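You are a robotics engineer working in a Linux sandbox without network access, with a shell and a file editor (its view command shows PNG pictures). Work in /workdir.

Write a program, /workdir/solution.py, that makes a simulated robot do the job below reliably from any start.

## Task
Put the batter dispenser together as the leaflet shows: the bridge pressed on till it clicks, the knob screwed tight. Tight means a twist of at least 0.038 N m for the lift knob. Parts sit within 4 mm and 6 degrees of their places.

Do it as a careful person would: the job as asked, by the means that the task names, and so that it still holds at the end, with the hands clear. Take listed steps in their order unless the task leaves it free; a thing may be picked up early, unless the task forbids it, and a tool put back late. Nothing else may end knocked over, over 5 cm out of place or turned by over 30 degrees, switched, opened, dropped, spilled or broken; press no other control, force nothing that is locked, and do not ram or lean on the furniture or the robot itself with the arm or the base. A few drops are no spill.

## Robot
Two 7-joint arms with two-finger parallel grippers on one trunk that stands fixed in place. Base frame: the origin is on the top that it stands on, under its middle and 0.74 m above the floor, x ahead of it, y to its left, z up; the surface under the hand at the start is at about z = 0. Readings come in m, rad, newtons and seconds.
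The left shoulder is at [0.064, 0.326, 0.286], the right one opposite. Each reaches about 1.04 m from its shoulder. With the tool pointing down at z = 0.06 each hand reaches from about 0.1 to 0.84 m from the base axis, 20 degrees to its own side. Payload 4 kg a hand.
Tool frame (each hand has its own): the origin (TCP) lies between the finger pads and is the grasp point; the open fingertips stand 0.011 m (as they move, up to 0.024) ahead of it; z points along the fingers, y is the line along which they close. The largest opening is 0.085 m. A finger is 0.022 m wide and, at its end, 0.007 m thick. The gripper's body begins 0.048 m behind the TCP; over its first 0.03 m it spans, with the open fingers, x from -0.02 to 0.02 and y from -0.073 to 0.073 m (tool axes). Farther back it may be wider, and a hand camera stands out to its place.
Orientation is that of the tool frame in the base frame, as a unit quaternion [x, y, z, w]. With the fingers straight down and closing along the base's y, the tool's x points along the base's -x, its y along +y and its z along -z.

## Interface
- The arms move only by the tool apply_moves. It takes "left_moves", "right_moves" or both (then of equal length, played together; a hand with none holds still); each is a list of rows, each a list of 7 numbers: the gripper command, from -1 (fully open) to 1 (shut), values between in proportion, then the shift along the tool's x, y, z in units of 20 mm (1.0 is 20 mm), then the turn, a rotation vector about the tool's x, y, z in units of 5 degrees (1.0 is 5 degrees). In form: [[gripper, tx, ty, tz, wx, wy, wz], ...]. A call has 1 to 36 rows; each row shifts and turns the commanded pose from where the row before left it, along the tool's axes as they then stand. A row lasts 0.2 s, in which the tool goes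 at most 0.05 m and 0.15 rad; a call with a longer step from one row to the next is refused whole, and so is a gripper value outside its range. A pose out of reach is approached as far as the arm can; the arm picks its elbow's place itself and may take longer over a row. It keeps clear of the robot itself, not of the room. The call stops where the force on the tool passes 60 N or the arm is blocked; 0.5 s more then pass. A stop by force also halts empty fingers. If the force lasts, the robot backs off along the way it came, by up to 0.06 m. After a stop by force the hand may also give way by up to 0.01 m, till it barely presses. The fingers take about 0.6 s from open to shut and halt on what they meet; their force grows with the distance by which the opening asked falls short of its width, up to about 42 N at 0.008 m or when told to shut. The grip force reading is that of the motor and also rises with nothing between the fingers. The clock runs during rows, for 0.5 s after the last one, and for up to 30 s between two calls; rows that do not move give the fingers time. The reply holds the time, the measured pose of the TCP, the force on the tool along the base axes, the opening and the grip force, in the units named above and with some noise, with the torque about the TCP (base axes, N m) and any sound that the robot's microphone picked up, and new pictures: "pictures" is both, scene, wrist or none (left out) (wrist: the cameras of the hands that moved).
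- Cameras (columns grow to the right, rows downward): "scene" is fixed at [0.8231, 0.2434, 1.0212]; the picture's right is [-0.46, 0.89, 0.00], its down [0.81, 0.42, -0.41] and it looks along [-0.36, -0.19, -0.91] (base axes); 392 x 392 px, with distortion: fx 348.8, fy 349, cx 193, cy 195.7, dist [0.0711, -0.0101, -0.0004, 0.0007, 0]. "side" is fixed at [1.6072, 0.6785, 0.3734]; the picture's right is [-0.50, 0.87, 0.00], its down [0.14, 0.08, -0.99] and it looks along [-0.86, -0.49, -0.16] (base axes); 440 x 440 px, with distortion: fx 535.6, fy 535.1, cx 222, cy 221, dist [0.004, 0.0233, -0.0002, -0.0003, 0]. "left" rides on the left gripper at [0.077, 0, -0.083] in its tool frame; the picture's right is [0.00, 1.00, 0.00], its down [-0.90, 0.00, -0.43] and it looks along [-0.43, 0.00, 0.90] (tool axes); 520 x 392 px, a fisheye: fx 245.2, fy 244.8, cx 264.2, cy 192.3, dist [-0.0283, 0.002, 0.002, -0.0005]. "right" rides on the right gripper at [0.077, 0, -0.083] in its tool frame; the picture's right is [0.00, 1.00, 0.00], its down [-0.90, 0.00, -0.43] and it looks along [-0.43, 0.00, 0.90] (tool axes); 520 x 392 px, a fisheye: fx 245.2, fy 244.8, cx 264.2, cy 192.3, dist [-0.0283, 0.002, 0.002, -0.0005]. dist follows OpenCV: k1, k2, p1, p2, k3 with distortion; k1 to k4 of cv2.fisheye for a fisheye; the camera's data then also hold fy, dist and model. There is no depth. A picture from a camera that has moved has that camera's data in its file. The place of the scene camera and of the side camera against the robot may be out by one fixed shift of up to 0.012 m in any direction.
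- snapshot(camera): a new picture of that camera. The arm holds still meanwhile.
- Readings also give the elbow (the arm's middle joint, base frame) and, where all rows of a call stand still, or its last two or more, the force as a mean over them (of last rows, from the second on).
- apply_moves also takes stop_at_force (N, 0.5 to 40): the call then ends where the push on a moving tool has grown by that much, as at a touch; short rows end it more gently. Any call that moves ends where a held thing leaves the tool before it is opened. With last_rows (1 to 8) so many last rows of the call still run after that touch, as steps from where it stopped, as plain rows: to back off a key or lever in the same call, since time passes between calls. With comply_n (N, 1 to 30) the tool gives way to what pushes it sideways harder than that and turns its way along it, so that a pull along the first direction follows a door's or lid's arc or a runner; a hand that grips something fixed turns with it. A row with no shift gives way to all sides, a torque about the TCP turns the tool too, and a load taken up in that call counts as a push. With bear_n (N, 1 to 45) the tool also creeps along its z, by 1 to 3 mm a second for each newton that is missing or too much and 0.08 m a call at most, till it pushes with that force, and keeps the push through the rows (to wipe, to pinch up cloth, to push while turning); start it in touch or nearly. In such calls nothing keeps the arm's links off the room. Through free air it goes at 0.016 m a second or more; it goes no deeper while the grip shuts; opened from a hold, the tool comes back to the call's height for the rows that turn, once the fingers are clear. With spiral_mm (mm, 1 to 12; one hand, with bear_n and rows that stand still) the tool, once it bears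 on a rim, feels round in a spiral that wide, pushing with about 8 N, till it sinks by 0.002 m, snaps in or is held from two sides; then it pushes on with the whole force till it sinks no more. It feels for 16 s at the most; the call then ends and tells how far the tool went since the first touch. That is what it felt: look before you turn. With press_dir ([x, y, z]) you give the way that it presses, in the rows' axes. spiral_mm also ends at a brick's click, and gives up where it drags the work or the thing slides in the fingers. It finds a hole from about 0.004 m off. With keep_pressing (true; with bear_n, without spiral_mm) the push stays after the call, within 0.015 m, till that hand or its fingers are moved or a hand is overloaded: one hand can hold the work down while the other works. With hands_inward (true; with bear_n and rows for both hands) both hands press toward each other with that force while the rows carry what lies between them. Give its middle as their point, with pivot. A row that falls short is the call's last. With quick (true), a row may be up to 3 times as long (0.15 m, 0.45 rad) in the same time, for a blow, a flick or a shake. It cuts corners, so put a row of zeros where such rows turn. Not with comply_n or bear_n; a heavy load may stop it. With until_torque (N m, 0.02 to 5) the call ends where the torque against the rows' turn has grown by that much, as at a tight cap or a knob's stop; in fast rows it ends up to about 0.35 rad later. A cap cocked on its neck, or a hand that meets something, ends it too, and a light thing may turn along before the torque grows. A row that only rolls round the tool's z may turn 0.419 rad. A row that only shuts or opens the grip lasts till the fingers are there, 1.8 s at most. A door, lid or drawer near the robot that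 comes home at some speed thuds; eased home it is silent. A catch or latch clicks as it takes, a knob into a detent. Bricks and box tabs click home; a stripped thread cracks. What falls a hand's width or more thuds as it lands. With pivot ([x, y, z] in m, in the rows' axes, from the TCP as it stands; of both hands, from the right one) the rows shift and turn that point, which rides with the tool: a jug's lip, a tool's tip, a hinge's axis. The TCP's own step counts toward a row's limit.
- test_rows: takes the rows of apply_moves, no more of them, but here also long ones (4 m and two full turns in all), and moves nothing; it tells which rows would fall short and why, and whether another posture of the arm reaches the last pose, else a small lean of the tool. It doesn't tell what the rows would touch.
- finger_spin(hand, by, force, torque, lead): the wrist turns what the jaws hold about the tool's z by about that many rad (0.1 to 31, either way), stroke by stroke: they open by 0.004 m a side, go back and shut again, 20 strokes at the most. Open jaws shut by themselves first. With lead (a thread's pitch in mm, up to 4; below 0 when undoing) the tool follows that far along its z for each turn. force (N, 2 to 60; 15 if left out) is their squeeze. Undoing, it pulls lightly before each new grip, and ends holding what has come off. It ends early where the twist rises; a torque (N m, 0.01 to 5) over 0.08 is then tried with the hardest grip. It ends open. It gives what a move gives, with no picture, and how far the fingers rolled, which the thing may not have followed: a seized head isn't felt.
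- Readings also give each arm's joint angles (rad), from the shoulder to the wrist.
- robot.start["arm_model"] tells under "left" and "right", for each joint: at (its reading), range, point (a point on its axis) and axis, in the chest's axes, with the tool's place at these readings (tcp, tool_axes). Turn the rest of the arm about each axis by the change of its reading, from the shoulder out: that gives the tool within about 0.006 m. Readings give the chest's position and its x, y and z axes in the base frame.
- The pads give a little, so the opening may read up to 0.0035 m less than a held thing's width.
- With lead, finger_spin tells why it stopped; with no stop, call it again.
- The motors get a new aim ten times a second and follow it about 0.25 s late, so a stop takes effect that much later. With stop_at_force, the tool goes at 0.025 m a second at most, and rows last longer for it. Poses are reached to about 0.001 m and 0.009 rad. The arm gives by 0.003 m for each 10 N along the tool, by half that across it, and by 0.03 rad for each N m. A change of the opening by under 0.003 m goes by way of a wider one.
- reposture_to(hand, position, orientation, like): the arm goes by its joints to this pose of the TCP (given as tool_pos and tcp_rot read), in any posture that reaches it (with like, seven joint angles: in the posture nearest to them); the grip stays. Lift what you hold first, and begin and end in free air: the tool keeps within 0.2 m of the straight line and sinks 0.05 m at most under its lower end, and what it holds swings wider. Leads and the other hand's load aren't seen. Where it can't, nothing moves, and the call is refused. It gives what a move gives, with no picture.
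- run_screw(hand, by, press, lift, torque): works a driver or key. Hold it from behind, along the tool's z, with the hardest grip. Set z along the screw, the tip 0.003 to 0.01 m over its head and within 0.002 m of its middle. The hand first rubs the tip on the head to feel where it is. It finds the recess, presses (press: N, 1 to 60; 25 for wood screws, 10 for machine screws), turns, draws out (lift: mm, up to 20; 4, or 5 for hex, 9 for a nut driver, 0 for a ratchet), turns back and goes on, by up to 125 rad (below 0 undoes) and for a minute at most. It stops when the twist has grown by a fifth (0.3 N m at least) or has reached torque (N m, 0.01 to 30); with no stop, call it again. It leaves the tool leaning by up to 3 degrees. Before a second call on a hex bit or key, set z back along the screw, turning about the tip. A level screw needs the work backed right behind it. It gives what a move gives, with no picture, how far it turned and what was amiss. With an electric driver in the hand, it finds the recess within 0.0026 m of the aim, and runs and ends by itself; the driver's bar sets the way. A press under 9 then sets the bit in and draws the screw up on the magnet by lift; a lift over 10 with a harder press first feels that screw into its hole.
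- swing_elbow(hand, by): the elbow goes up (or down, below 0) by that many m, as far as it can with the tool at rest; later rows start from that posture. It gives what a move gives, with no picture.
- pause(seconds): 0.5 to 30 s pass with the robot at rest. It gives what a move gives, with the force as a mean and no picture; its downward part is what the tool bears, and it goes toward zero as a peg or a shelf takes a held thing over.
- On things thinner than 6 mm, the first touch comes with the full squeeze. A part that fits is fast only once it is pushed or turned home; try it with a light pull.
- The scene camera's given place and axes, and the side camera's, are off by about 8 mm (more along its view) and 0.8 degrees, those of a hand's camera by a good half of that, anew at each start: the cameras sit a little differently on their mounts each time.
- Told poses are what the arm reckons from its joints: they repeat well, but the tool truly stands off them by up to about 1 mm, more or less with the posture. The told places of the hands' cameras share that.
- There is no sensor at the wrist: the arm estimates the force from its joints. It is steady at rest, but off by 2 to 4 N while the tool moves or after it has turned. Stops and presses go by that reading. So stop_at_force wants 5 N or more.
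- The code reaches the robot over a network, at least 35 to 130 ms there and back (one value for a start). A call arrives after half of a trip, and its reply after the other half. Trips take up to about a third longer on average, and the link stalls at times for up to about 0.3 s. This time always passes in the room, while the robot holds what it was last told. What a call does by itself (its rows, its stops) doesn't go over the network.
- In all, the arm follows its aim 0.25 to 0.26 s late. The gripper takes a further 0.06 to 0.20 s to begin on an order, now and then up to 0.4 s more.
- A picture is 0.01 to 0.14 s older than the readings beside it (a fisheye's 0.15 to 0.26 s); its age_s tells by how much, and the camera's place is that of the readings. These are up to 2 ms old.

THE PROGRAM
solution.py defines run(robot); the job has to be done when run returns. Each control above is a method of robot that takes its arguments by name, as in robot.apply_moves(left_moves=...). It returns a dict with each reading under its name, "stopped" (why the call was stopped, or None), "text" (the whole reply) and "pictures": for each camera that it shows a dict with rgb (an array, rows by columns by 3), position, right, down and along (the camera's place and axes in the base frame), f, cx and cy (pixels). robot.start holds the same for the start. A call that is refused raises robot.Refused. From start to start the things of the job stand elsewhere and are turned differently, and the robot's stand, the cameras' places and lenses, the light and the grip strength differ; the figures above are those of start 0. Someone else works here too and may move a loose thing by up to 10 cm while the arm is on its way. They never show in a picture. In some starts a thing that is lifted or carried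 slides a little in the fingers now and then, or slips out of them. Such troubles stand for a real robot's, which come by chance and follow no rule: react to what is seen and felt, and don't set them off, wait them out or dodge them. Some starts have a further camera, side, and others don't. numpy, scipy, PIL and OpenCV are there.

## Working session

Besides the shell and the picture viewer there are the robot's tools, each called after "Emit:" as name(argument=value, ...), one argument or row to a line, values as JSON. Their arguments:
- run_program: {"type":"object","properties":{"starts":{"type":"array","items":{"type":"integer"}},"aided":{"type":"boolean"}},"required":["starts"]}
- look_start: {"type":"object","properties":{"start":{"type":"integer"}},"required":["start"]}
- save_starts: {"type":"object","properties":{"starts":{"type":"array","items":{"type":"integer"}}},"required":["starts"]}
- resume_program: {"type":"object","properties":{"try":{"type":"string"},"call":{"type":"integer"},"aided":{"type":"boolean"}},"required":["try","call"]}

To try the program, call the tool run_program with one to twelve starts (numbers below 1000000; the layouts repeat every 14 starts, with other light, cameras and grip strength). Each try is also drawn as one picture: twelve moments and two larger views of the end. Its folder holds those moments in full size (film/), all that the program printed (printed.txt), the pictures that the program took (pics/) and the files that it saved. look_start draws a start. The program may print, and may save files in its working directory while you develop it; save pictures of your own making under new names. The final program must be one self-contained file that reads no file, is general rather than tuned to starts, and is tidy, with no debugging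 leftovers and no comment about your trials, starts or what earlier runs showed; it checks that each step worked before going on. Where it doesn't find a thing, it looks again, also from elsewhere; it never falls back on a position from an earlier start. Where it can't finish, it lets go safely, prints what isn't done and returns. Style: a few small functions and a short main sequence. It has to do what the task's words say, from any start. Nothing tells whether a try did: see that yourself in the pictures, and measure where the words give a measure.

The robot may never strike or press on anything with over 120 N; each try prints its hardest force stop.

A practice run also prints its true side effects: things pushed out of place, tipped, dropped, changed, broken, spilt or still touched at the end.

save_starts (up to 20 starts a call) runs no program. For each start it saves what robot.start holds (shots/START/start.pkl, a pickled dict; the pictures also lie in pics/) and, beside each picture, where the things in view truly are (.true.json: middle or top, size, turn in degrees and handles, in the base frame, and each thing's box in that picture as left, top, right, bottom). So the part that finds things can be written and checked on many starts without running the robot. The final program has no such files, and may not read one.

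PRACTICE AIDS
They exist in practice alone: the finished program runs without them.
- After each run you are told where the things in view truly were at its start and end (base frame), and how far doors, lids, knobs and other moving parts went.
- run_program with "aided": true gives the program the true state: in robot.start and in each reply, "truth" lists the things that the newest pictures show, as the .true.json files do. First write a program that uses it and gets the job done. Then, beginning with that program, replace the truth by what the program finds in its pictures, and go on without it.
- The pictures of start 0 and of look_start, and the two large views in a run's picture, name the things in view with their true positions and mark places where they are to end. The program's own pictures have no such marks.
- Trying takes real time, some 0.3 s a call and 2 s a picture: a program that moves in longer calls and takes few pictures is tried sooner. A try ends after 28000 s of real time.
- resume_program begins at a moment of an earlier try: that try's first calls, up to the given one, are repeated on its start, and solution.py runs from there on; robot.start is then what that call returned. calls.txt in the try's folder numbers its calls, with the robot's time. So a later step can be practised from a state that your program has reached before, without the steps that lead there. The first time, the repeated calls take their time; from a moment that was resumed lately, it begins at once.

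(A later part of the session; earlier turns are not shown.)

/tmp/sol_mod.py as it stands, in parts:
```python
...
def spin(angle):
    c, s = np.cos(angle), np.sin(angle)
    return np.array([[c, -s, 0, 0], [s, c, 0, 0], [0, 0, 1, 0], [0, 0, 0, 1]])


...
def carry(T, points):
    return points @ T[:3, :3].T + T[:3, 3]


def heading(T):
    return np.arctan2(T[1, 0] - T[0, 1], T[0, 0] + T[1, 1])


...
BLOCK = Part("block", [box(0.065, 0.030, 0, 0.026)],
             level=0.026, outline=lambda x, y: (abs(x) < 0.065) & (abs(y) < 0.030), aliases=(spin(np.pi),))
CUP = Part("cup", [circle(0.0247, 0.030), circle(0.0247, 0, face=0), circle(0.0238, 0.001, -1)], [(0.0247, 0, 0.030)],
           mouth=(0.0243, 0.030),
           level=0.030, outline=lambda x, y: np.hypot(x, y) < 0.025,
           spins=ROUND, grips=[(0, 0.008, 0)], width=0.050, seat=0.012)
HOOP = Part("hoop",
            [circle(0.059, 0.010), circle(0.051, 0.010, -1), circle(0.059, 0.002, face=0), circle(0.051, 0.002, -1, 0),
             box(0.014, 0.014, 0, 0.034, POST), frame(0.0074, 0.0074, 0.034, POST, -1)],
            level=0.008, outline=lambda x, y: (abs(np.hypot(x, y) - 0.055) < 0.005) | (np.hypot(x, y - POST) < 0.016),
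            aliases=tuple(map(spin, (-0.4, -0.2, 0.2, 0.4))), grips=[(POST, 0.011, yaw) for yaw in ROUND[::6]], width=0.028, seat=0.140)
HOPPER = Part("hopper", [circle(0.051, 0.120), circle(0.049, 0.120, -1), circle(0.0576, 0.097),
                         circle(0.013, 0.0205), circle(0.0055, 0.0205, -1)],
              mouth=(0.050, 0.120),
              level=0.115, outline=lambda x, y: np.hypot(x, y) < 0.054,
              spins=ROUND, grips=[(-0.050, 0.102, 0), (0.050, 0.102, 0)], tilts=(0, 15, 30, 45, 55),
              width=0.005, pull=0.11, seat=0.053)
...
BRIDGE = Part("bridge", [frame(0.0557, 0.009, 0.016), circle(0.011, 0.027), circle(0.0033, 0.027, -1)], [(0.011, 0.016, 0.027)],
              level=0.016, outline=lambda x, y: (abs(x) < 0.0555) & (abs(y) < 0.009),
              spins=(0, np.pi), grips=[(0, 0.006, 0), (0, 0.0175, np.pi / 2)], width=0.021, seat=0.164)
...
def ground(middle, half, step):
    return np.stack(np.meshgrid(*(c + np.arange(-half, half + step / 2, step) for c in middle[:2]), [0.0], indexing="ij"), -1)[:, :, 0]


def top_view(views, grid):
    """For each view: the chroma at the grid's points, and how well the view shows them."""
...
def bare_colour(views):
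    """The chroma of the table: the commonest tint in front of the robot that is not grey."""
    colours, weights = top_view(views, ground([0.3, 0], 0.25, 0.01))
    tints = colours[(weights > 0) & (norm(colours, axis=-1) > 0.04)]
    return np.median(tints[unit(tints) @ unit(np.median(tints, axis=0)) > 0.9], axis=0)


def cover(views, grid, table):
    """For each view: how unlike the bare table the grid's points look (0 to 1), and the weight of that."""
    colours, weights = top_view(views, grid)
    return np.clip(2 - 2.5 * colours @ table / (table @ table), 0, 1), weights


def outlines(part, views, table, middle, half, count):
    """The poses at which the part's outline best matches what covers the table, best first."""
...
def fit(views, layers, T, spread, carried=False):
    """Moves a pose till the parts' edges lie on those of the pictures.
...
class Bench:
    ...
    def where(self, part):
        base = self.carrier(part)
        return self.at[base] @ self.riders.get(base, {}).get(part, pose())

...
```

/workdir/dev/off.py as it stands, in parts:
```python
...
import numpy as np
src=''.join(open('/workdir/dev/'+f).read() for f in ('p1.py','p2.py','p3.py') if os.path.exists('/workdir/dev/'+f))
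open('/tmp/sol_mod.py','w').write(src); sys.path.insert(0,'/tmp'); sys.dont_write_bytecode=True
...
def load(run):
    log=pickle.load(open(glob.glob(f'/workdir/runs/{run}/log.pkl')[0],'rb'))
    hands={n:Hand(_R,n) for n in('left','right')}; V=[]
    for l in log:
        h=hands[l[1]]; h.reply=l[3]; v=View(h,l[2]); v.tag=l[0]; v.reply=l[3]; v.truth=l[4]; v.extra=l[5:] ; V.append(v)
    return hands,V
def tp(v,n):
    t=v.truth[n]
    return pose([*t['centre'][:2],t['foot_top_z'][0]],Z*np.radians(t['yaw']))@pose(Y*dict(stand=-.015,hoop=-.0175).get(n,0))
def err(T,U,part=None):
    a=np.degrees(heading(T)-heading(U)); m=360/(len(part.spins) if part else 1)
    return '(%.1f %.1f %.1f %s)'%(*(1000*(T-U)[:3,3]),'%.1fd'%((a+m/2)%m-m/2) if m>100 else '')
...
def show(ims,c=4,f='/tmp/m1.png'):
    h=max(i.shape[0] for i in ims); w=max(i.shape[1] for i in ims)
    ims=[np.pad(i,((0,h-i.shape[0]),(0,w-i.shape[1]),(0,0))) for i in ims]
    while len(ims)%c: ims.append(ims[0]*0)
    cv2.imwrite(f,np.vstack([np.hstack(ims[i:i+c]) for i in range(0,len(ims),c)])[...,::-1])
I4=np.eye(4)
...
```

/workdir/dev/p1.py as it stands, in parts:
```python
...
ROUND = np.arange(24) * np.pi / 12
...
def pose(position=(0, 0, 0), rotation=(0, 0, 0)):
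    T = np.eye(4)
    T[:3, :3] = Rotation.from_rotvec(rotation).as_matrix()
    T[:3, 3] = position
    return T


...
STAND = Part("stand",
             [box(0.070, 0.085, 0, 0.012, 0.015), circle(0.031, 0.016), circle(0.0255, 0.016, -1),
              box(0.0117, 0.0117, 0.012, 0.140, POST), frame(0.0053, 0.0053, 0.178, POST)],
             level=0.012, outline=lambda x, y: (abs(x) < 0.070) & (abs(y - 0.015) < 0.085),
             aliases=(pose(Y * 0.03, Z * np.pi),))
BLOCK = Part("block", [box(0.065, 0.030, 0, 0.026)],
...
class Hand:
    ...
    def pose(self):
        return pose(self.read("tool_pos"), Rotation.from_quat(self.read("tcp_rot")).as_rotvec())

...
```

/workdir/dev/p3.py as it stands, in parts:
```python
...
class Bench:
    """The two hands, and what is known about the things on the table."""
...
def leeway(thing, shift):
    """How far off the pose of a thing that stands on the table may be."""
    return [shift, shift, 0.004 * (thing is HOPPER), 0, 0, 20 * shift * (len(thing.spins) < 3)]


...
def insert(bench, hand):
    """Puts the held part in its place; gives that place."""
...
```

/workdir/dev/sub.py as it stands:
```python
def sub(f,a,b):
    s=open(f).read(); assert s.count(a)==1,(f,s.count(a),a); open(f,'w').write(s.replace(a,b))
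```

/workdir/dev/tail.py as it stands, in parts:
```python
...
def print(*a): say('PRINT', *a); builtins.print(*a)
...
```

```bash
cd /workdir/runs; cut -c1-250 018_start15/dev.txt | sed 's/the force on the tool changed by as much as was asked.*/TOUCH/'
```

```text
calibrate stand #38 v11 0.50 err(0.9 1.5 0.0 90.4d) tilt 0.0/0
calibrate stand #50 v15 0.89 err(0.8 1.3 0.0 0.5d) tilt 0.0/0
calibrate stand #64 v19 0.94 err(-0.8 0.6 0.0 0.1d) tilt 0.0/0
stock block #66 v19 0.88 err(-0.4 0.1 0.0 -0.3d) tilt 0.0/0
stock cup #66 v19 0.84 err(-0.3 0.8 0.0) tilt 0.0/0
stock hoop #66 v19 0.86 err(-0.0 0.6 0.0 0.6d) tilt 0.0/0
stock hopper #66 v19 0.88 err(-0.1 4.5 0.4) tilt 0.0/0
stock bridge #66 v19 0.92 err(-0.5 0.7 -0.0 -0.4d) tilt 0.0/0
== cup from call 66

plan cup right cost 1.5 tilt 0

plan cup right cost 1.5 tilt 0
locate cup #72 v20 0.91 err(-0.5 -0.1 0.0) tilt 0.0/0
locate cup #75 v21 0.89 err(-0.9 -0.3 0.0) tilt 0.0/0
gripped cup #80 238s r [0.4003 0.0219 0.0325] F [-0.1  1.  -1.1] w 0.0499 23.9 true [0.401, 0.022, 0.015] [0.0, 0.03] 10.0 0
in hand cup #91 v23 0.85 err(-0.6 0.7 0.8) tilt 0.1/0 d [ 0.5 -0.1 -0.1] [ 0.  -0.1 -0. ]
locate stand #91 v23 0.96 err(-1.0 0.8 0.0 0.3d) tilt 0.0/0
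   #94 270s apply_moves locate stand stopped in row 25 (right hand): TOUCH
down cup #94 270s r [0.248  0.0757 0.0447] F [ 0.1 -1.   1.2] w 0.0495 23.5 true [0.248, 0.076, 0.027] [0.012, 0.042] -43.0 0 off [ 0.5 -0.3  0.8]
refine cup #104 v25 0.94 err(-0.2 -0.2 -2.0) tilt 0.4/0
== hoop from call 104

plan hoop right cost 0.0 tilt 0

plan hoop right cost 0.0 tilt 0
locate hoop #111 v26 0.98 err(-1.1 -0.3 0.0 0.4d) tilt 0.0/0
locate hoop #114 v27 0.96 err(-1.1 -0.4 0.0 0.5d) tilt 0.0/0
gripped hoop #117 314s r [0.2799 0.2835 0.035 ] F [-0.5  0.2  0.5] w 0.0281 23.8 true [0.221, 0.263, 0.017] [0.0, 0.034] -71.0 0
in hand hoop #128 v29 0.84 err(-1.1 -0.6 -0.3 0.4d) tilt 0.3/0 d [0.2 0.8 0.2] [ 0.1  0.1 -0.3]
locate stand #128 v29 0.90 err(-1.2 0.7 0.0 0.1d) tilt 0.0/0
   #131 340s apply_moves locate stand stopped in row 24 (right hand): TOUCH
down hoop #131 340s r [0.3275 0.085  0.1752] F [-2.   0.   1.2] w 0.0281 23.7 true [0.265, 0.079, 0.157] [0.14, 0.174] -85.0 0 off [ 0.2  0.1 -0. ]
refine hoop #141 v31 0.92 err(-0.4 0.0 -0.0 0.0d) tilt 0.6/1
== hopper from call 141

plan hopper left cost 1.4 tilt 0

plan hopper left cost 1.4 tilt 0
locate hopper #149 v32 0.95 err(-1.3 1.4 0.1) tilt 0.0/0
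locate hopper #152 v33 0.98 err(-0.9 0.8 0.9) tilt 0.0/0
gripped hopper #157 383s l [0.2975 0.4813 0.1349] F [-0.3 -0.4  0.1] w 0.0047 21.7 true [0.256, 0.457, 0.069] [0.009, 0.129] -105.0 0
in hand hopper #168 v35 0.86 err(-1.3 0.4 1.2) tilt 1.1/1 d [ 0.1 -0.9 -0.3] [ 0.6 -0.7 -0. ]
locate stand #168 v35 0.84 err(0.5 1.4 0.0 0.6d) tilt 0.0/0
refine hoop #168 v35 0.84 err(1.3 0.6 0.4 0.5d) tilt 0.5/1
   #171 417s apply_moves refine hoop stopped in row 24 (left hand): TOUCH
down hopper #171 417s l [0.288  0.1047 0.1796] F [0.1 1.4 1.8] w 0.0047 21.7 true [0.249, 0.075, 0.114] [0.053, 0.175] -98.0 1 off [-0.3 -1.6  0.9]
refine hopper #181 v37 0.87 err(0.8 0.8 0.9) tilt 0.7/1
== rod from call 181

plan rod left cost 0.0 tilt 0

plan rod left cost 0.0 tilt 0
locate block #188 v38 0.89 err(1.4 0.1 0.0 -0.4d) tilt 0.0/0
locate block #191 v39 0.92 err(1.2 0.3 0.0 -0.3d) tilt 0.0/0
gripped rod #196 448s l [ 0.2687 -0.2113  0.1616] F [-0.1 -1.1  0.4] w 0.0059 22.0 true [0.268, -0.212, 0.096] [0.008, 0.184] -114.0 0
in hand rod #207 v41 0.89 err(1.0 -0.2 2.8) tilt 1.3/0 d [ 2.3  0.1 -3.7] [ 0.1 -1.3 -0. ]
locate stand #207 v41 0.83 err(0.7 1.8 0.0 0.3d) tilt 0.0/0
refine hopper #207 v41 0.86 err(1.1 1.2 1.2) tilt 0.9/1
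   #210 479s apply_moves refine hopper stopped in row 23 (left hand): TOUCH
down rod #210 479s l [0.2503 0.0789 0.2104] F [ 1.4  0.3 -0.3] w 0.0059 22.2 true [0.25, 0.077, 0.145] [0.057, 0.233] -84.0 1 off [-0.3 -0.9  3.1]
refine rod #219 v43 0.81 err(1.2 1.0 1.9) tilt 1.0/1
== spring from call 219

plan spring left cost 0.0 tilt 0

plan spring left cost 0.0 tilt 0
locate block #225 v44 0.86 err(1.6 0.4 0.0 -0.0d) tilt 0.0/0
locate block #228 v45 0.78 err(1.3 0.1 0.0 -0.1d) tilt 0.0/0
gripped spring #233 513s l [ 0.2508 -0.2492  0.0721] F [1.2 0.3 1. ] w 0.0129 24.2 true [0.249, -0.25, 0.045] [0.027, 0.064] -114.0 0
in hand spring #244 v47 0.91 err(0.8 1.9 -0.7) tilt 0.1/0 d [-1.3 -0.  -0. ] [ 0.  -0.2  0. ]
locate stand #244 v47 0.82 err(0.6 1.5 0.0 0.4d) tilt 0.0/0
refine rod #244 v47 0.81 err(1.2 0.8 2.0) tilt 1.0/1
   #248 536s apply_moves refine rod stopped in row 8 (left hand): TOUCH
stuck spring #248 536s l [0.2481 0.0733 0.2778] F [0.5 0.3 0.6] w 0.0129 24.1 true [0.247, 0.073, 0.251] [0.233, 0.27] -84.0 0 off [ 0.1 -1.5 23.8]
   #249 553s apply_moves stuck spring the left tool went since the first touch: [-0.0019, -0.0008, -0.0002]
felt spring #249 553s l [0.2459 0.0727 0.2776] F [-0.1  0.   5. ] w 0.0129 23.7 true [0.245, 0.072, 0.251] [0.232, 0.27] -85.0 1 off [-2.1 -2.1 23.6]
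   #250 555s apply_moves felt spring stopped in row 7 (left hand): TOUCH
stuck spring #250 555s l [0.2458 0.0733 0.2683] F [0.7 0.4 2. ] w 0.0129 23.6 true [0.245, 0.076, 0.245] [0.228, 0.263] -86.0 46 off [-0.1  0.6 14.3]
   #251 572s apply_moves stuck spring the left tool went since the first touch: [0.0006, 0.0026, -0.0003]
felt spring #251 572s l [0.2469 0.0754 0.2646] F [ 0.4 -0.4 10. ] w 0.0129 24.1 true [0.246, 0.078, 0.242] [0.224, 0.259] -87.0 46 off [ 1.   2.7 10.6]
   #252 574s apply_moves felt spring stopped in row 4 (left hand): TOUCH
stuck spring #252 574s l [0.2468 0.075  0.2639] F [ 0.7 -0.4  1.7] w 0.0129 24.2 true [0.246, 0.077, 0.242] [0.225, 0.259] -88.0 49 off [-0.1 -0.4  9.9]
   #253 591s apply_moves stuck spring the left tool went since the first touch: [-0.0026, -0.0043, -0.0002]
felt spring #253 591s l [0.2441 0.0716 0.2631] F [ 1.7 -0.1  7. ] w 0.0129 24.2 true [0.243, 0.074, 0.241] [0.224, 0.258] -88.0 50 off [-2.8 -3.8  9.1]
PRINT Trying again: the spring does not go in.
in hand spring #263 v49 0.65 err(-0.2 8.4 -9.1) tilt 9.3/50 d [-7.   0.4  3.2] [-0.2 -9.3 -0. ]
locate stand #263 v49 0.82 err(0.4 1.4 0.0 0.4d) tilt 0.0/0
refine rod #263 v49 0.74 err(0.1 0.6 2.2) tilt 1.0/1
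   #267 608s apply_moves refine rod stopped in row 13 (left hand): TOUCH
stuck spring #267 608s l [0.2488 0.0701 0.2735] F [-2.  -0.4  0.6] w 0.0129 23.7 true [0.248, 0.069, 0.251] [0.233, 0.27] -88.0 41 off [-0.  -0.  15.4]
   #268 626s apply_moves stuck spring the left tool went since the first touch: [-0.0003, -0.0019, -0.0001]
felt spring #268 626s l [0.2484 0.0674 0.2728] F [-0.9  0.8  9.3] w 0.0129 23.8 true [0.248, 0.067, 0.251] [0.232, 0.269] -89.0 41 off [-0.4 -2.7 14.7]
   #269 627s apply_moves felt spring stopped in row 4 (left hand): TOUCH
stuck spring #269 627s l [0.2495 0.0672 0.2722] F [-0.3  0.6 -0.2] w 0.0121 23.9 true [0.249, 0.067, 0.251] [0.234, 0.269] -113.0 54 off [ 1.1 -0.2 14.1]
   #270 637s apply_moves stuck spring the left tool went since the first touch: [-0.0029, 0.0094, -0.0606]
felt spring #270 637s l [0.246  0.077  0.1929] F [-0.5 -0.4 -0.3] w 0.0121 23.7 true [0.245, 0.076, 0.172] [0.154, 0.19] -113.0 51 off [ -2.4   9.6 -65.2]
down spring #271 638s l [0.2495 0.073  0.1944] F [ 1.2  4.6 -0.1] w 0.0121 23.9 true [0.249, 0.073, 0.174] [0.156, 0.192] -114.0 52 off [-0.   1.8 -3.7]
refine spring #281 v51 0.47 err(7.0 -14.6 54.0) tilt 0.1/30
== bridge from call 281

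plan bridge right cost 38.8 tilt 0

plan bridge right cost 38.8 tilt 0
locate bridge #289 v52 0.90 err(-1.2 -0.2 -0.0 -0.4d) tilt 0.0/0
locate bridge #292 v53 0.81 err(-1.3 0.3 -0.0 -1.0d) tilt 0.0/0
gripped bridge #297 683s r [0.1153 0.0208 0.0413] F [-1.9  0.3 -0.3] w 0.0218 23.6 true [0.116, 0.021, 0.014] [0.0, 0.027] -61.0 0
in hand bridge #308 v55 0.85 err(-0.6 -0.0 0.5 -0.6d) tilt 0.5/0 d [-1.8 -0.5 -0.1] [ 0.1 -0.  -0.2]
locate stand #308 v55 0.85 err(-1.0 0.3 0.0 0.5d) tilt 0.0/0
refine hopper #308 v55 0.87 err(-1.2 0.4 0.5) tilt 1.1/1
refine rod #308 v55 0.86 err(-0.3 0.5 1.5) tilt 0.9/1
down bridge #312 714s r [0.2482 0.074  0.2466] F [-1.6 -0.1  1.2] w 0.0218 23.7 true [0.247, 0.074, 0.219] [0.205, 0.233] 97.0 0 off [-0.3 -0.5 -2.8]
   #313 719s apply_moves down bridge stopped in row 22 (right hand): TOUCH
stuck bridge #313 719s r [0.2478 0.0764 0.21  ] F [ 2.  -0.9 -1.5] w 0.0222 23.5 true [0.247, 0.076, 0.183] [0.167, 0.199] 97.0 3 off [-0.7  1.4  4.6]
   #314 722s apply_moves stuck bridge the right tool went since the first touch: [-0.0002, -0.0007, -0.0009] | heard: snap | stopped in row 8 (right hand): it sank and bears again, or is held from two sides; the commanded pose is now the measured one
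felt bridge #314 722s r [0.2482 0.0753 0.2039] F [ 1.7 -0.1  1.1] w 0.0218 23.8 true [0.247, 0.075, 0.177] [0.164, 0.191] 97.0 1 off [-0.3  0.3 -1.5]
refine bridge #323 v57 0.88 err(-0.2 0.6 -0.0 -0.3d) tilt 0.2/1
== knob from call 323

plan knob left cost 3.5 tilt 0

plan knob left cost 3.5 tilt 0
locate block #330 v58 0.88 err(1.5 0.3 0.0 0.2d) tilt 0.0/0
locate block #333 v59 0.93 err(1.2 0.3 0.0 0.2d) tilt 0.0/0
gripped knob #338 759s l [ 0.2345 -0.2873  0.0595] F [-0.6 -1.2 -1.1] w 0.03 23.9 true [0.233, -0.288, 0.04] [0.026, 0.054] -114.0 0
in hand knob #349 v61 0.79 err(0.6 0.8 1.2) tilt 0.5/0 d [ 1.8 -0.1 -1.9] [ 0.  -0.4 -0. ]
locate stand #349 v61 0.81 err(0.3 1.6 0.0 0.4d) tilt 0.0/0
refine rod #349 v61 0.95 err(0.6 2.2 1.6) tilt 1.0/1
   #353 787s apply_moves refine rod stopped in row 7 (left hand): TOUCH
on tip knob #353 787s l [0.248  0.0751 0.2647] F [ 0.7  1.8 -0.3] w 0.03 23.6 true [0.247, 0.076, 0.246] [0.231, 0.26] 90.0 1
refine bridge #358 v62 0.71 err(-1.5 0.4 0.6 3.1d) tilt 0.2/1
gripped rod #363 810s r [0.2523 0.0667 0.2071] F [ 1.1  1.1 -0.6] w 0.0055 21.6 true [0.248, 0.076, 0.146] [0.057, 0.234] -91.0 1
rolled knob #364 818s l [0.2483 0.0756 0.2628] F [-1.5  1.8  5.3] w 0.03 24.1 true [0.247, 0.075, 0.244] [0.23, 0.258] 163.0 0
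pulled knob #365 820s l [0.2473 0.0754 0.2641] F [ 1.2  0.  -0.6] w 0.03 23.8 true [0.246, 0.075, 0.245] [0.231, 0.259] 163.0 0
PRINT Trying again: the thread did not catch.
   #373 853s reposture_to pulled knob heard: pop
in hand knob #380 v64 0.37 err(-2.1 0.9 1.4) tilt 2.9/27 d [ 1.2 -0.4  1.9] [ 0.  -2.3 -0. ]
locate stand #380 v64 0.46 err(1.1 1.8 0.0 0.5d) tilt 0.0/0
PRINT Trying again: the stand is not where it was.
   #384 866s apply_moves locate stand stopped in row 1 (left hand): TOUCH
in hand knob #390 v66 0.21 err(-0.8 4.5 -4.8) tilt 1.5/14 d [1.2 0.1 0.1] [ 0. -0.  0.]
locate stand #390 v66 0.52 err(0.9 2.0 0.0 0.3d) tilt 0.0/0
PRINT Trying again: the stand is not where it was.
in hand knob #400 v68 0.37 err(-2.5 2.4 6.7) tilt 1.9/30 d [ -0.8  -0.2 -11.7] [ 0.   1.6 -0. ]
locate stand #400 v68 0.41 err(1.0 2.2 0.0 0.1d) tilt 0.0/0
PRINT Trying again: the stand is not where it was.
Traceback (most recent call last):
  File "solution.py", line 1025, in run
    try: resume(SPY[0], *RESUME) if RESUME else _run(SPY[0])
                                                ~~~~^^^^^^^^
  File "solution.py", line 949, in run
    mount(bench, part)
    ~~~~~^^^^^^^^^^^^^
  File "solution.py", line 1013, in mount
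    return _mount(bench, part)
  File "solution.py", line 938, in mount
    raise Trouble(f"the {part.name} could not be mounted")
<run_path>.Trouble: the knob could not be mounted

{'stand': ([0.263, 0.077, 0.089], [0.0, 0.178], -84.0, 0), 'cup': ([0.249, 0.076, 0.027], [0.012, 0.042], -43.0, 0), 'hoop': ([0.265, 0.078, 0.156], [0.138, 0.175], -84.0, 1), 'hopper': ([0.249, 0.076, 0.113], [0.052, 0.174], -45.0, 1), 'rod': ([0.22
END #401 884s cpu 33
```

```bash
cd /workdir/runs/018_start15; ls; sed -n 232,256p calls.txt | cut -c1-220; sed -n 360,368p calls.txt | cut -c1-220; cat printed.txt | head; sed -n 165,176p ../018_start27/calls.txt | cut -c1-330
```

```text
calls.txt
dev.txt
film
film.png
log.pkl
notes.pkl
pics
printed.txt
solution.py
states.pkl
232 512.1 s apply_moves
233 513.3 s apply_moves
234 514.9 s apply_moves
235 516.0 s apply_moves
236 518.1 s apply_moves
237 521.8 s reposture_to
238 524.6 s apply_moves
239 525.8 s apply_moves
240 526.8 s pause
241 526.9 s snapshot
242 528.7 s apply_moves
243 529.7 s pause
244 529.8 s snapshot
245 531.8 s apply_moves
246 532.6 s apply_moves
247 533.4 s apply_moves
248 535.6 s apply_moves
249 552.8 s apply_moves
250 554.8 s apply_moves
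251 572.1 s apply_moves
252 573.6 s apply_moves
253 590.8 s apply_moves
254 591.8 s apply_moves
255 592.8 s apply_moves
256 593.8 s reposture_to
360 807.3 s apply_moves
361 808.1 s apply_moves
362 808.9 s apply_moves
363 810.0 s apply_moves
364 818.0 s apply_moves
365 820.2 s apply_moves
366 821.4 s apply_moves
367 822.5 s apply_moves
368 823.9 s apply_moves
Trying again: the spring does not go in.
Trying again: the thread did not catch.
Trying again: the stand is not where it was.
Trying again: the stand is not where it was.
Trying again: the stand is not where it was.
165 388.5 s snapshot
166 389.9 s apply_moves
167 392.5 s apply_moves
168 393.7 s apply_moves
169 396.7 s apply_moves
170 398.0 s apply_moves
171 399.9 s apply_moves
172 403.4 s reposture_to
```

View /workdir/runs/018_start15/film.png

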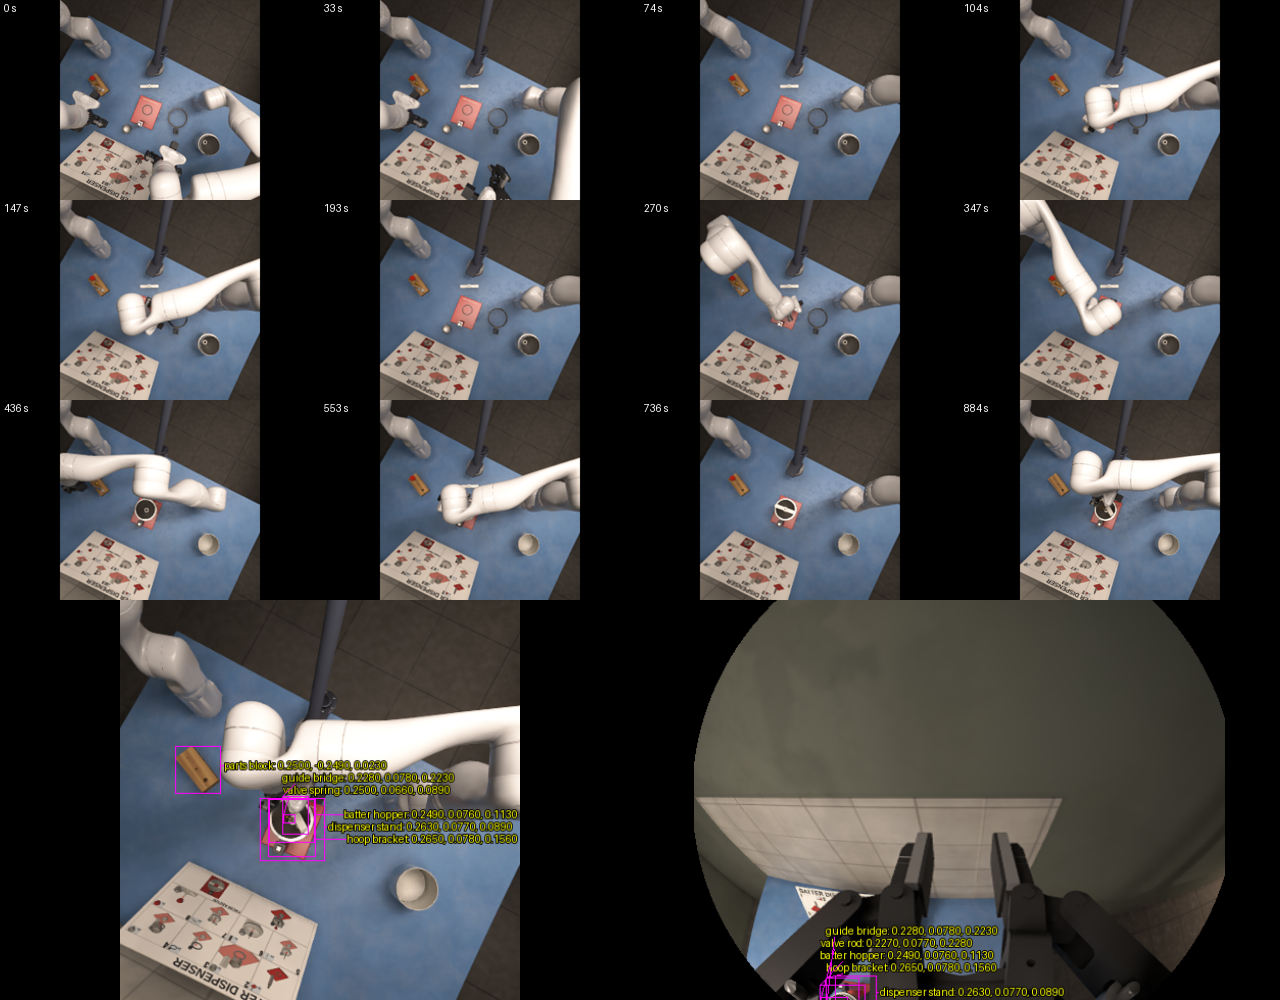

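```bash
cd /workdir/dev; cat > /tmp/e5.py <<'EOF'
import sys; sys.path.insert(0,'/workdir/dev'); sys.dont_write_bytecode=True
from sub import sub
sub('p1.py',"aliases=(pose(Y * 0.03, Z * np.pi),))","aliases=tuple(pose(Y * 0.015, Z * angle) @ pose(Y * -0.015) for angle in ROUND[6::6]))")
EOF
python /tmp/e5.py; cat > t11.py <<'EOF'
from off import *
for run in sys.argv[1:]:
    hands,V=load(run); b=Bench(type('R',(),dict(start={}))); b.table=bare_colour(V[:8]); U=tp(V[7],'stand')
    for name,vs in (('survey',V[:8]),('cal4',V[8:12]),('cal2',V[10:12])):
        t0=time.time(); starts=outlines(STAND,vs,b.table,(0.45,0,0),0.6,4)
        out=[]
        for sc,T in starts:
            f=[fit(vs,[(STAND,I4)],T@al,leeway(STAND,.008)) for al in (I4,*STAND.aliases)]
            k=int(np.argmax([x[1] for x in f])); out.append('%.2f[%s]%s'%(sc,' '.join('%.2f'%x[1] for x in f),err(f[k][0],U,STAND) if norm((f[k][0]-U)[:3,3])<.05 else ''))
        print(run,name,' | '.join(out),'%.1fs'%(time.time()-t0),flush=True)
EOF
python t11.py 018_start14 018_start15 018_start27 018_start23 017_start2 016_start4
```

```text
018_start14 survey 0.49[0.33 0.23 0.22 0.23] | 0.46[0.33 0.37 0.27 0.28] | 0.45[0.30 0.35 0.36 0.54](-4.1 -3.6 0.0 -0.6d) | 0.44[0.35 0.32 0.29 0.28] 3.3s
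018_start14 cal4 0.54[0.31 0.29 0.26 0.31] | 0.52[0.27 0.25 0.22 0.27] | 0.49[0.20 0.24 0.20 0.20] | 0.47[0.23 0.29 0.29 0.29] 1.3s
018_start14 cal2 0.55[0.32 0.30 0.30 0.25] | 0.53[0.26 0.25 0.20 0.29] | 0.47[0.24 0.27 0.28 0.48](1.3 10.9 0.0 1.6d) | 0.46[0.28 0.27 0.34 0.31] 1.0s
018_start15 survey 0.59[0.29 0.25 0.31 0.25] | 0.58[0.36 0.57 0.41 0.36](-0.1 0.1 0.0 1.5d) | 0.57[0.28 0.33 0.27 0.56](0.4 1.2 0.0 0.5d) | 0.52[0.31 0.30 0.32 0.31] 2.4s
018_start15 cal4 0.60[0.27 0.25 0.48 0.29](6.0 7.3 0.0 -0.3d) | 0.54[0.27 0.28 0.24 0.20](5.0 7.5 0.0 -179.6d) | 0.51[0.29 0.20 0.22 0.21] | 0.47[0.26 0.31 0.32 0.27] 1.5s
018_start15 cal2 0.65[0.32 0.32 0.64 0.36](5.8 7.3 0.0 0.2d) | 0.54[0.32 0.21 0.38 0.35](6.9 -4.1 0.0 90.6d) | 0.50[0.20 0.24 0.26 0.22] | 0.47[0.29 0.27 0.25 0.27] 1.0s
018_start27 survey 0.57[0.33 0.31 0.30 0.54](-0.9 -0.6 0.0 1.2d) | 0.51[0.22 0.58 0.28 0.34](-2.2 -1.9 0.0 0.7d) | 0.45[0.26 0.23 0.20 0.23] | 0.44[0.21 0.23 0.30 0.22] 3.2s
018_start27 cal4 0.67[0.25 0.25 0.46 0.25](-1.3 0.5 0.0 -1.8d) | 0.53[0.19 0.28 0.18 0.24] | 0.51[0.46 0.24 0.27 0.25](-0.9 0.5 0.0 -2.0d) | 0.46[0.27 0.33 0.30 0.27] 1.7s
018_start27 cal2 0.72[0.32 0.29 0.57 0.30](-4.8 3.2 0.0 1.2d) | 0.63[0.28 0.15 0.28 0.25] | 0.56[0.25 0.24 0.23 0.23] | 0.55[0.56 0.33 0.30 0.33](-4.6 3.2 0.0 1.1d) 1.0s
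018_start23 survey 0.65[0.47 0.44 0.72 0.42](1.3 2.7 0.0 0.2d) | 0.57[0.41 0.50 0.42 0.70](0.7 2.9 0.0 0.3d) | 0.55[0.27 0.31 0.31 0.25] | 0.50[0.32 0.27 0.30 0.31] 2.6s
018_start23 cal4 0.76[0.28 0.31 0.51 0.28](1.5 -1.9 0.0 -0.1d) | 0.59[0.26 0.26 0.24 0.21] | 0.57[0.15 0.21 0.16 0.17] | 0.53[0.17 0.35 0.32 0.28](1.0 1.5 0.0 -179.2d) 1.5s
018_start23 cal2 0.80[0.29 0.37 0.57 0.35](2.9 2.4 0.0 -0.1d) | 0.66[0.21 0.21 0.26 0.18] | 0.61[0.26 0.35 0.27 0.20] | 0.55[0.50 0.36 0.39 0.35](1.6 3.1 0.0 -0.3d) 1.0s
017_start2 survey 0.63[0.64 0.37 0.38 0.35](0.5 0.9 0.0 -0.6d) | 0.56[0.22 0.36 0.22 0.62](0.6 -0.2 0.0 -0.2d) | 0.46[0.31 0.26 0.25 0.25] | 0.46[0.32 0.24 0.25 0.31] 2.9s
017_start2 cal4 0.70[0.26 0.25 0.49 0.25](-0.3 -1.2 0.0 -1.2d) | 0.54[0.27 0.29 0.28 0.25](1.5 1.7 0.0 179.9d) | 0.50[0.23 0.20 0.21 0.18] | 0.49[0.17 0.23 0.29 0.29](2.3 1.8 0.0 89.7d) 2.0s
017_start2 cal2 0.69[0.29 0.33 0.63 0.39](2.1 1.6 0.0 -3.0d) | 0.52[0.36 0.33 0.31 0.23](2.5 2.2 0.0 89.0d) | 0.51[0.25 0.25 0.20 0.24] | 0.47[0.16 0.24 0.38 0.35](2.8 2.2 0.0 89.2d) 1.2s
016_start4 survey 0.67[0.30 0.29 0.31 0.30] | 0.60[0.34 0.36 0.56 0.37](-0.8 1.1 0.0 -1.3d) | 0.56[0.32 0.29 0.33 0.31] | 0.55[0.35 0.36 0.34 0.59](-2.0 0.6 0.0 -1.6d) 2.6s
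016_start4 cal4 0.74[0.26 0.23 0.55 0.29](1.4 2.3 0.0 -0.7d) | 0.56[0.61 0.26 0.28 0.24](1.0 3.8 0.0 -1.9d) | 0.46[0.23 0.27 0.29 0.19] | 0.46[0.35 0.19 0.30 0.21] 1.6s
016_start4 cal2 0.76[0.25 0.37 0.70 0.38](1.0 4.7 0.0 -2.2d) | 0.55[0.70 0.39 0.33 0.36](1.0 4.7 0.0 -2.2d) | 0.46[0.26 0.29 0.22 0.28] | 0.44[0.35 0.16 0.33 0.25] 1.1s
```

```bash
cd /workdir/dev; cat > /tmp/v2.py <<'EOF'
import sys; sys.path.insert(0,'/workdir/dev'); sys.dont_write_bytecode=True
from off import *
ims=[]
for run in ('018_start14','018_start27','018_start15'):
    hands,V=load(run); table=bare_colour(V[:8]); print(table)
    grid=ground([.45,0],.6,.0025)+Z*.012
    c,w=cover(V[:8],grid,table); cov=((c*w).sum(0)+.05)/(w.sum(0)+.1)
    ims+=[cv2.resize(V[9].lens['rgb'],(640,481)),np.uint8(255*cov[::-1,::-1,None].repeat(3,2))]
    c,w=cover(V[8:12],grid,table); cov=((c*w).sum(0)+.05)/(w.sum(0)+.1)
    ims+=[np.uint8(255*cov[::-1,::-1,None].repeat(3,2))]
show(ims,3)
EOF
python /tmp/v2.py
```

```text
[-0.0529  0.0034  0.0492]
[-0.0681 -0.0033  0.0711]
[-0.0559 -0.0043  0.06  ]
```

View /tmp/m1.png

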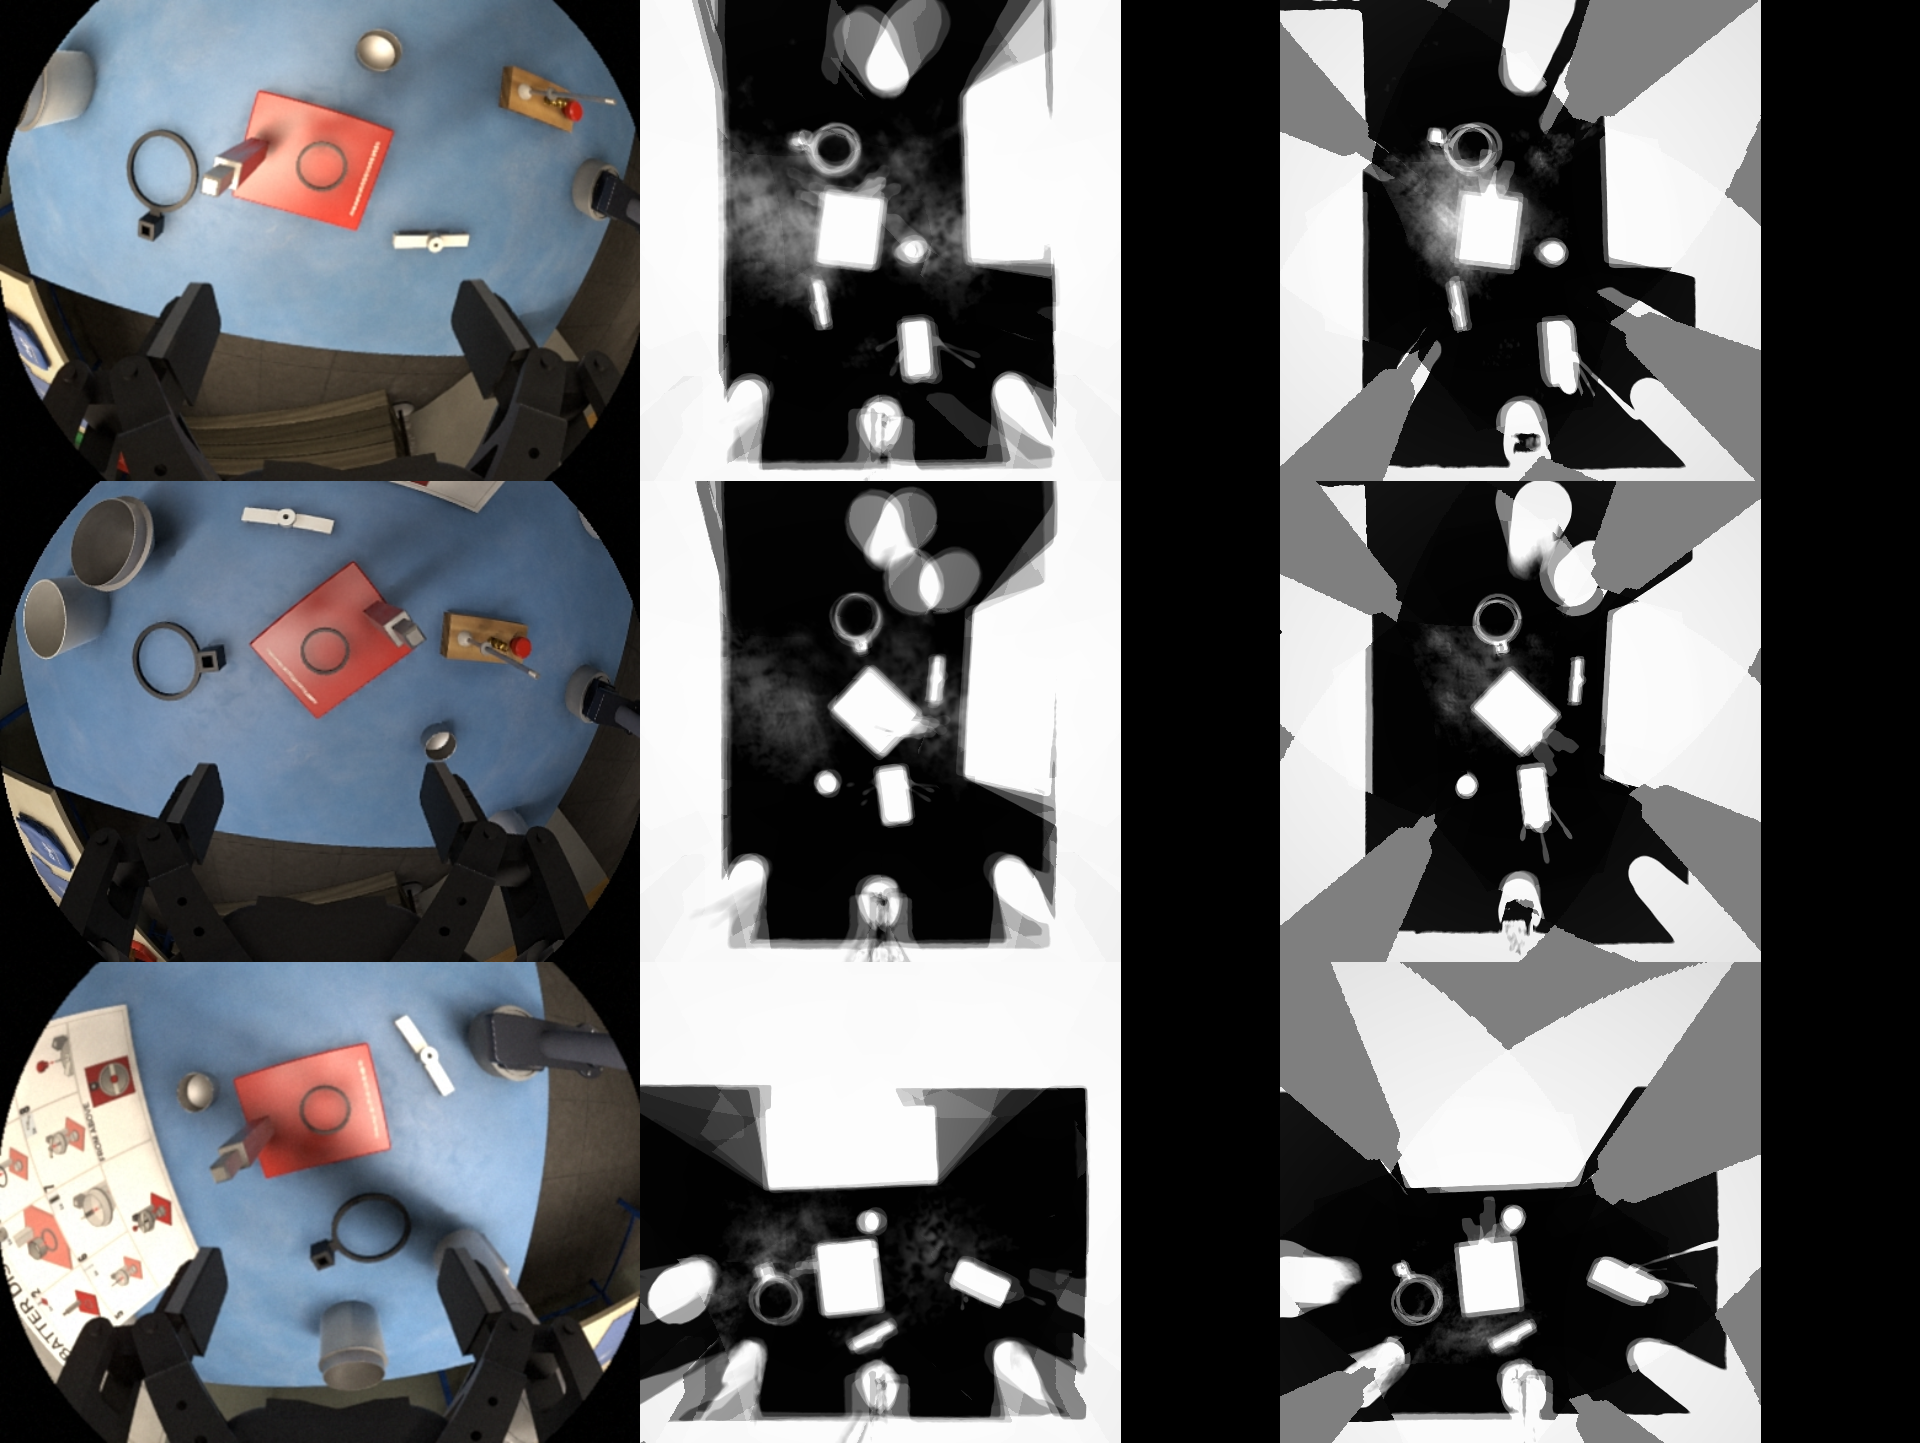

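```bash
cd /workdir/dev; cat > t12.py <<'EOF'
from off import *
import sol_mod, itertools
mounts=pickle.load(open('/tmp/mounts.pkl','rb'))
runs=[f'014_start{s}' for s in (0,1,2,3,5,7,9,10,11,12)]+['016_start4','017_start2','018_start14','018_start15','018_start23','018_start27']
D=[]
for run in runs:
    hands,V=load(run); n=6 if run<'015' else 8
    D.append((run,V[:n],V[n:n+4],bare_colour(V[:n]),V[n+3]))
def peaks(part,cov,grid,inner,outer):
    step=.004; patch=ground([0,0],.152,step); yaws=np.arange(0,2*np.pi,np.pi/24 if len(part.spins)<3 else 7); sc=[]
    for yaw in yaws:
        ins=np.float32(part.outline(*np.moveaxis(carry(spin(-yaw),patch),-1,0)[:2]))
        d=lambda k:cv2.dilate(ins,cv2.getStructuringElement(cv2.MORPH_ELLIPSE,(k,k)))
        ar=d(outer)-d(inner); sc.append(cv2.filter2D(cov,-1,ins/ins.sum()-ar/ar.sum()))
    return np.max(sc,0),yaws[np.argmax(sc,0)]
for part in (STAND,BLOCK,CUP,HOOP,HOPPER,BRIDGE):
    res={}
    for run,sv,cal,table,last in D:
        if part.name not in last.truth: continue
        U=tp(last,part.name); grid=ground((.45,0),.6,.004)+Z*part.level
        col,w=top_view(sv+(cal if part is not STAND else []),grid); proj=col@table/(table@table); near=norm((grid-U[:3,3])[...,:2],axis=-1)
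        for a in (2,1.5,1.25):
            cov=np.float32(((np.clip(a-2.5*proj,0,1)*w).sum(0)+.05)/(w.sum(0)+.1))
            for io in ((1,9),(3,11),(5,13)):
                best,yaw=peaks(part,cov,grid,*io); m=near<(.045 if part is STAND else .02); c=np.unravel_index(np.where(m,best,-1).argmax(),best.shape)
                per=np.pi if part is not HOOP else 2*np.pi
                dy=abs((yaw[c]-heading(U)+per/2)%per-per/2)*(len(part.spins)<3)
                res.setdefault((a,io),[]).append((best[c]-best[near>.1].max(),np.degrees(dy)))
    for k,r in res.items():
        r=np.array(r); print(part.name,k,'margin min %.2f med %.2f neg %d'%(r[:,0].min(),np.median(r[:,0]),(r[:,0]<0).sum()),'yaw max %.0f'%r[:,1].max(),flush=True)
EOF
time python t12.py
```

```text
stand (2, (1, 9)) margin min -0.04 med 0.09 neg 3 yaw max 90
stand (2, (3, 11)) margin min 0.02 med 0.18 neg 0 yaw max 7
stand (2, (5, 13)) margin min 0.09 med 0.26 neg 0 yaw max 4
stand (1.5, (1, 9)) margin min 0.06 med 0.19 neg 0 yaw max 90
stand (1.5, (3, 11)) margin min 0.15 med 0.29 neg 0 yaw max 4
stand (1.5, (5, 13)) margin min 0.21 med 0.34 neg 0 yaw max 4
stand (1.25, (1, 9)) margin min 0.10 med 0.21 neg 0 yaw max 4
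stand (1.25, (3, 11)) margin min 0.16 med 0.31 neg 0 yaw max 4
stand (1.25, (5, 13)) margin min 0.22 med 0.37 neg 0 yaw max 4
block (2, (1, 9)) margin min -0.04 med 0.08 neg 1 yaw max 5
block (2, (3, 11)) margin min 0.05 med 0.17 neg 0 yaw max 3
block (2, (5, 13)) margin min 0.14 med 0.23 neg 0 yaw max 5
block (1.5, (1, 9)) margin min 0.04 med 0.13 neg 0 yaw max 5
block (1.5, (3, 11)) margin min 0.10 med 0.20 neg 0 yaw max 3
block (1.5, (5, 13)) margin min 0.14 med 0.24 neg 0 yaw max 3
block (1.25, (1, 9)) margin min 0.05 med 0.13 neg 0 yaw max 7
block (1.25, (3, 11)) margin min 0.11 med 0.20 neg 0 yaw max 3
block (1.25, (5, 13)) margin min 0.15 med 0.24 neg 0 yaw max 3
cup (2, (1, 9)) margin min 0.08 med 0.29 neg 0 yaw max 0
cup (2, (3, 11)) margin min 0.15 med 0.37 neg 0 yaw max 0
cup (2, (5, 13)) margin min 0.15 med 0.34 neg 0 yaw max 0
cup (1.5, (1, 9)) margin min 0.17 med 0.34 neg 0 yaw max 0
cup (1.5, (3, 11)) margin min 0.18 med 0.34 neg 0 yaw max 0
cup (1.5, (5, 13)) margin min 0.17 med 0.29 neg 0 yaw max 0
cup (1.25, (1, 9)) margin min 0.16 med 0.34 neg 0 yaw max 0
cup (1.25, (3, 11)) margin min 0.17 med 0.33 neg 0 yaw max 0
cup (1.25, (5, 13)) margin min 0.15 med 0.26 neg 0 yaw max 0
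hoop (2, (1, 9)) margin min 0.02 med 0.14 neg 0 yaw max 13
hoop (2, (3, 11)) margin min 0.01 med 0.15 neg 0 yaw max 13
hoop (2, (5, 13)) margin min -0.02 med 0.14 neg 1 yaw max 13
hoop (1.5, (1, 9)) margin min -0.05 med 0.07 neg 3 yaw max 11
hoop (1.5, (3, 11)) margin min -0.07 med 0.06 neg 3 yaw max 11
hoop (1.5, (5, 13)) margin min -0.15 med 0.04 neg 6 yaw max 11
hoop (1.25, (1, 9)) margin min -0.08 med 0.04 neg 4 yaw max 11
hoop (1.25, (3, 11)) margin min -0.13 med 0.00 neg 7 yaw max 11
hoop (1.25, (5, 13)) margin min -0.20 med -0.03 neg 10 yaw max 11
hopper (2, (1, 9)) margin min -0.04 med 0.08 neg 3 yaw max 0
hopper (2, (3, 11)) margin min -0.03 med 0.14 neg 1 yaw max 0
hopper (2, (5, 13)) margin min 0.02 med 0.19 neg 0 yaw max 0
hopper (1.5, (1, 9)) margin min -0.04 med 0.15 neg 1 yaw max 0
hopper (1.5, (3, 11)) margin min -0.01 med 0.20 neg 1 yaw max 0
hopper (1.5, (5, 13)) margin min 0.04 med 0.24 neg 0 yaw max 0
hopper (1.25, (1, 9)) margin min -0.04 med 0.16 neg 1 yaw max 0
hopper (1.25, (3, 11)) margin min -0.01 med 0.21 neg 1 yaw max 0
hopper (1.25, (5, 13)) margin min 0.02 med 0.24 neg 0 yaw max 0
bridge (2, (1, 9)) margin min -0.19 med 0.23 neg 3 yaw max 6
bridge (2, (3, 11)) margin min -0.13 med 0.27 neg 1 yaw max 4
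bridge (2, (5, 13)) margin min -0.05 med 0.31 neg 1 yaw max 4
bridge (1.5, (1, 9)) margin min -0.19 med 0.25 neg 2 yaw max 5
bridge (1.5, (3, 11)) margin min -0.13 med 0.29 neg 1 yaw max 4
bridge (1.5, (5, 13)) margin min -0.08 med 0.31 neg 1 yaw max 4
bridge (1.25, (1, 9)) margin min -0.21 med 0.24 neg 1 yaw max 5
bridge (1.25, (3, 11)) margin min -0.16 med 0.28 neg 1 yaw max 4
bridge (1.25, (5, 13)) margin min -0.11 med 0.30 neg 1 yaw max 4
real	1m37.269s
user	1m36.321s
sys	0m0.975s
```

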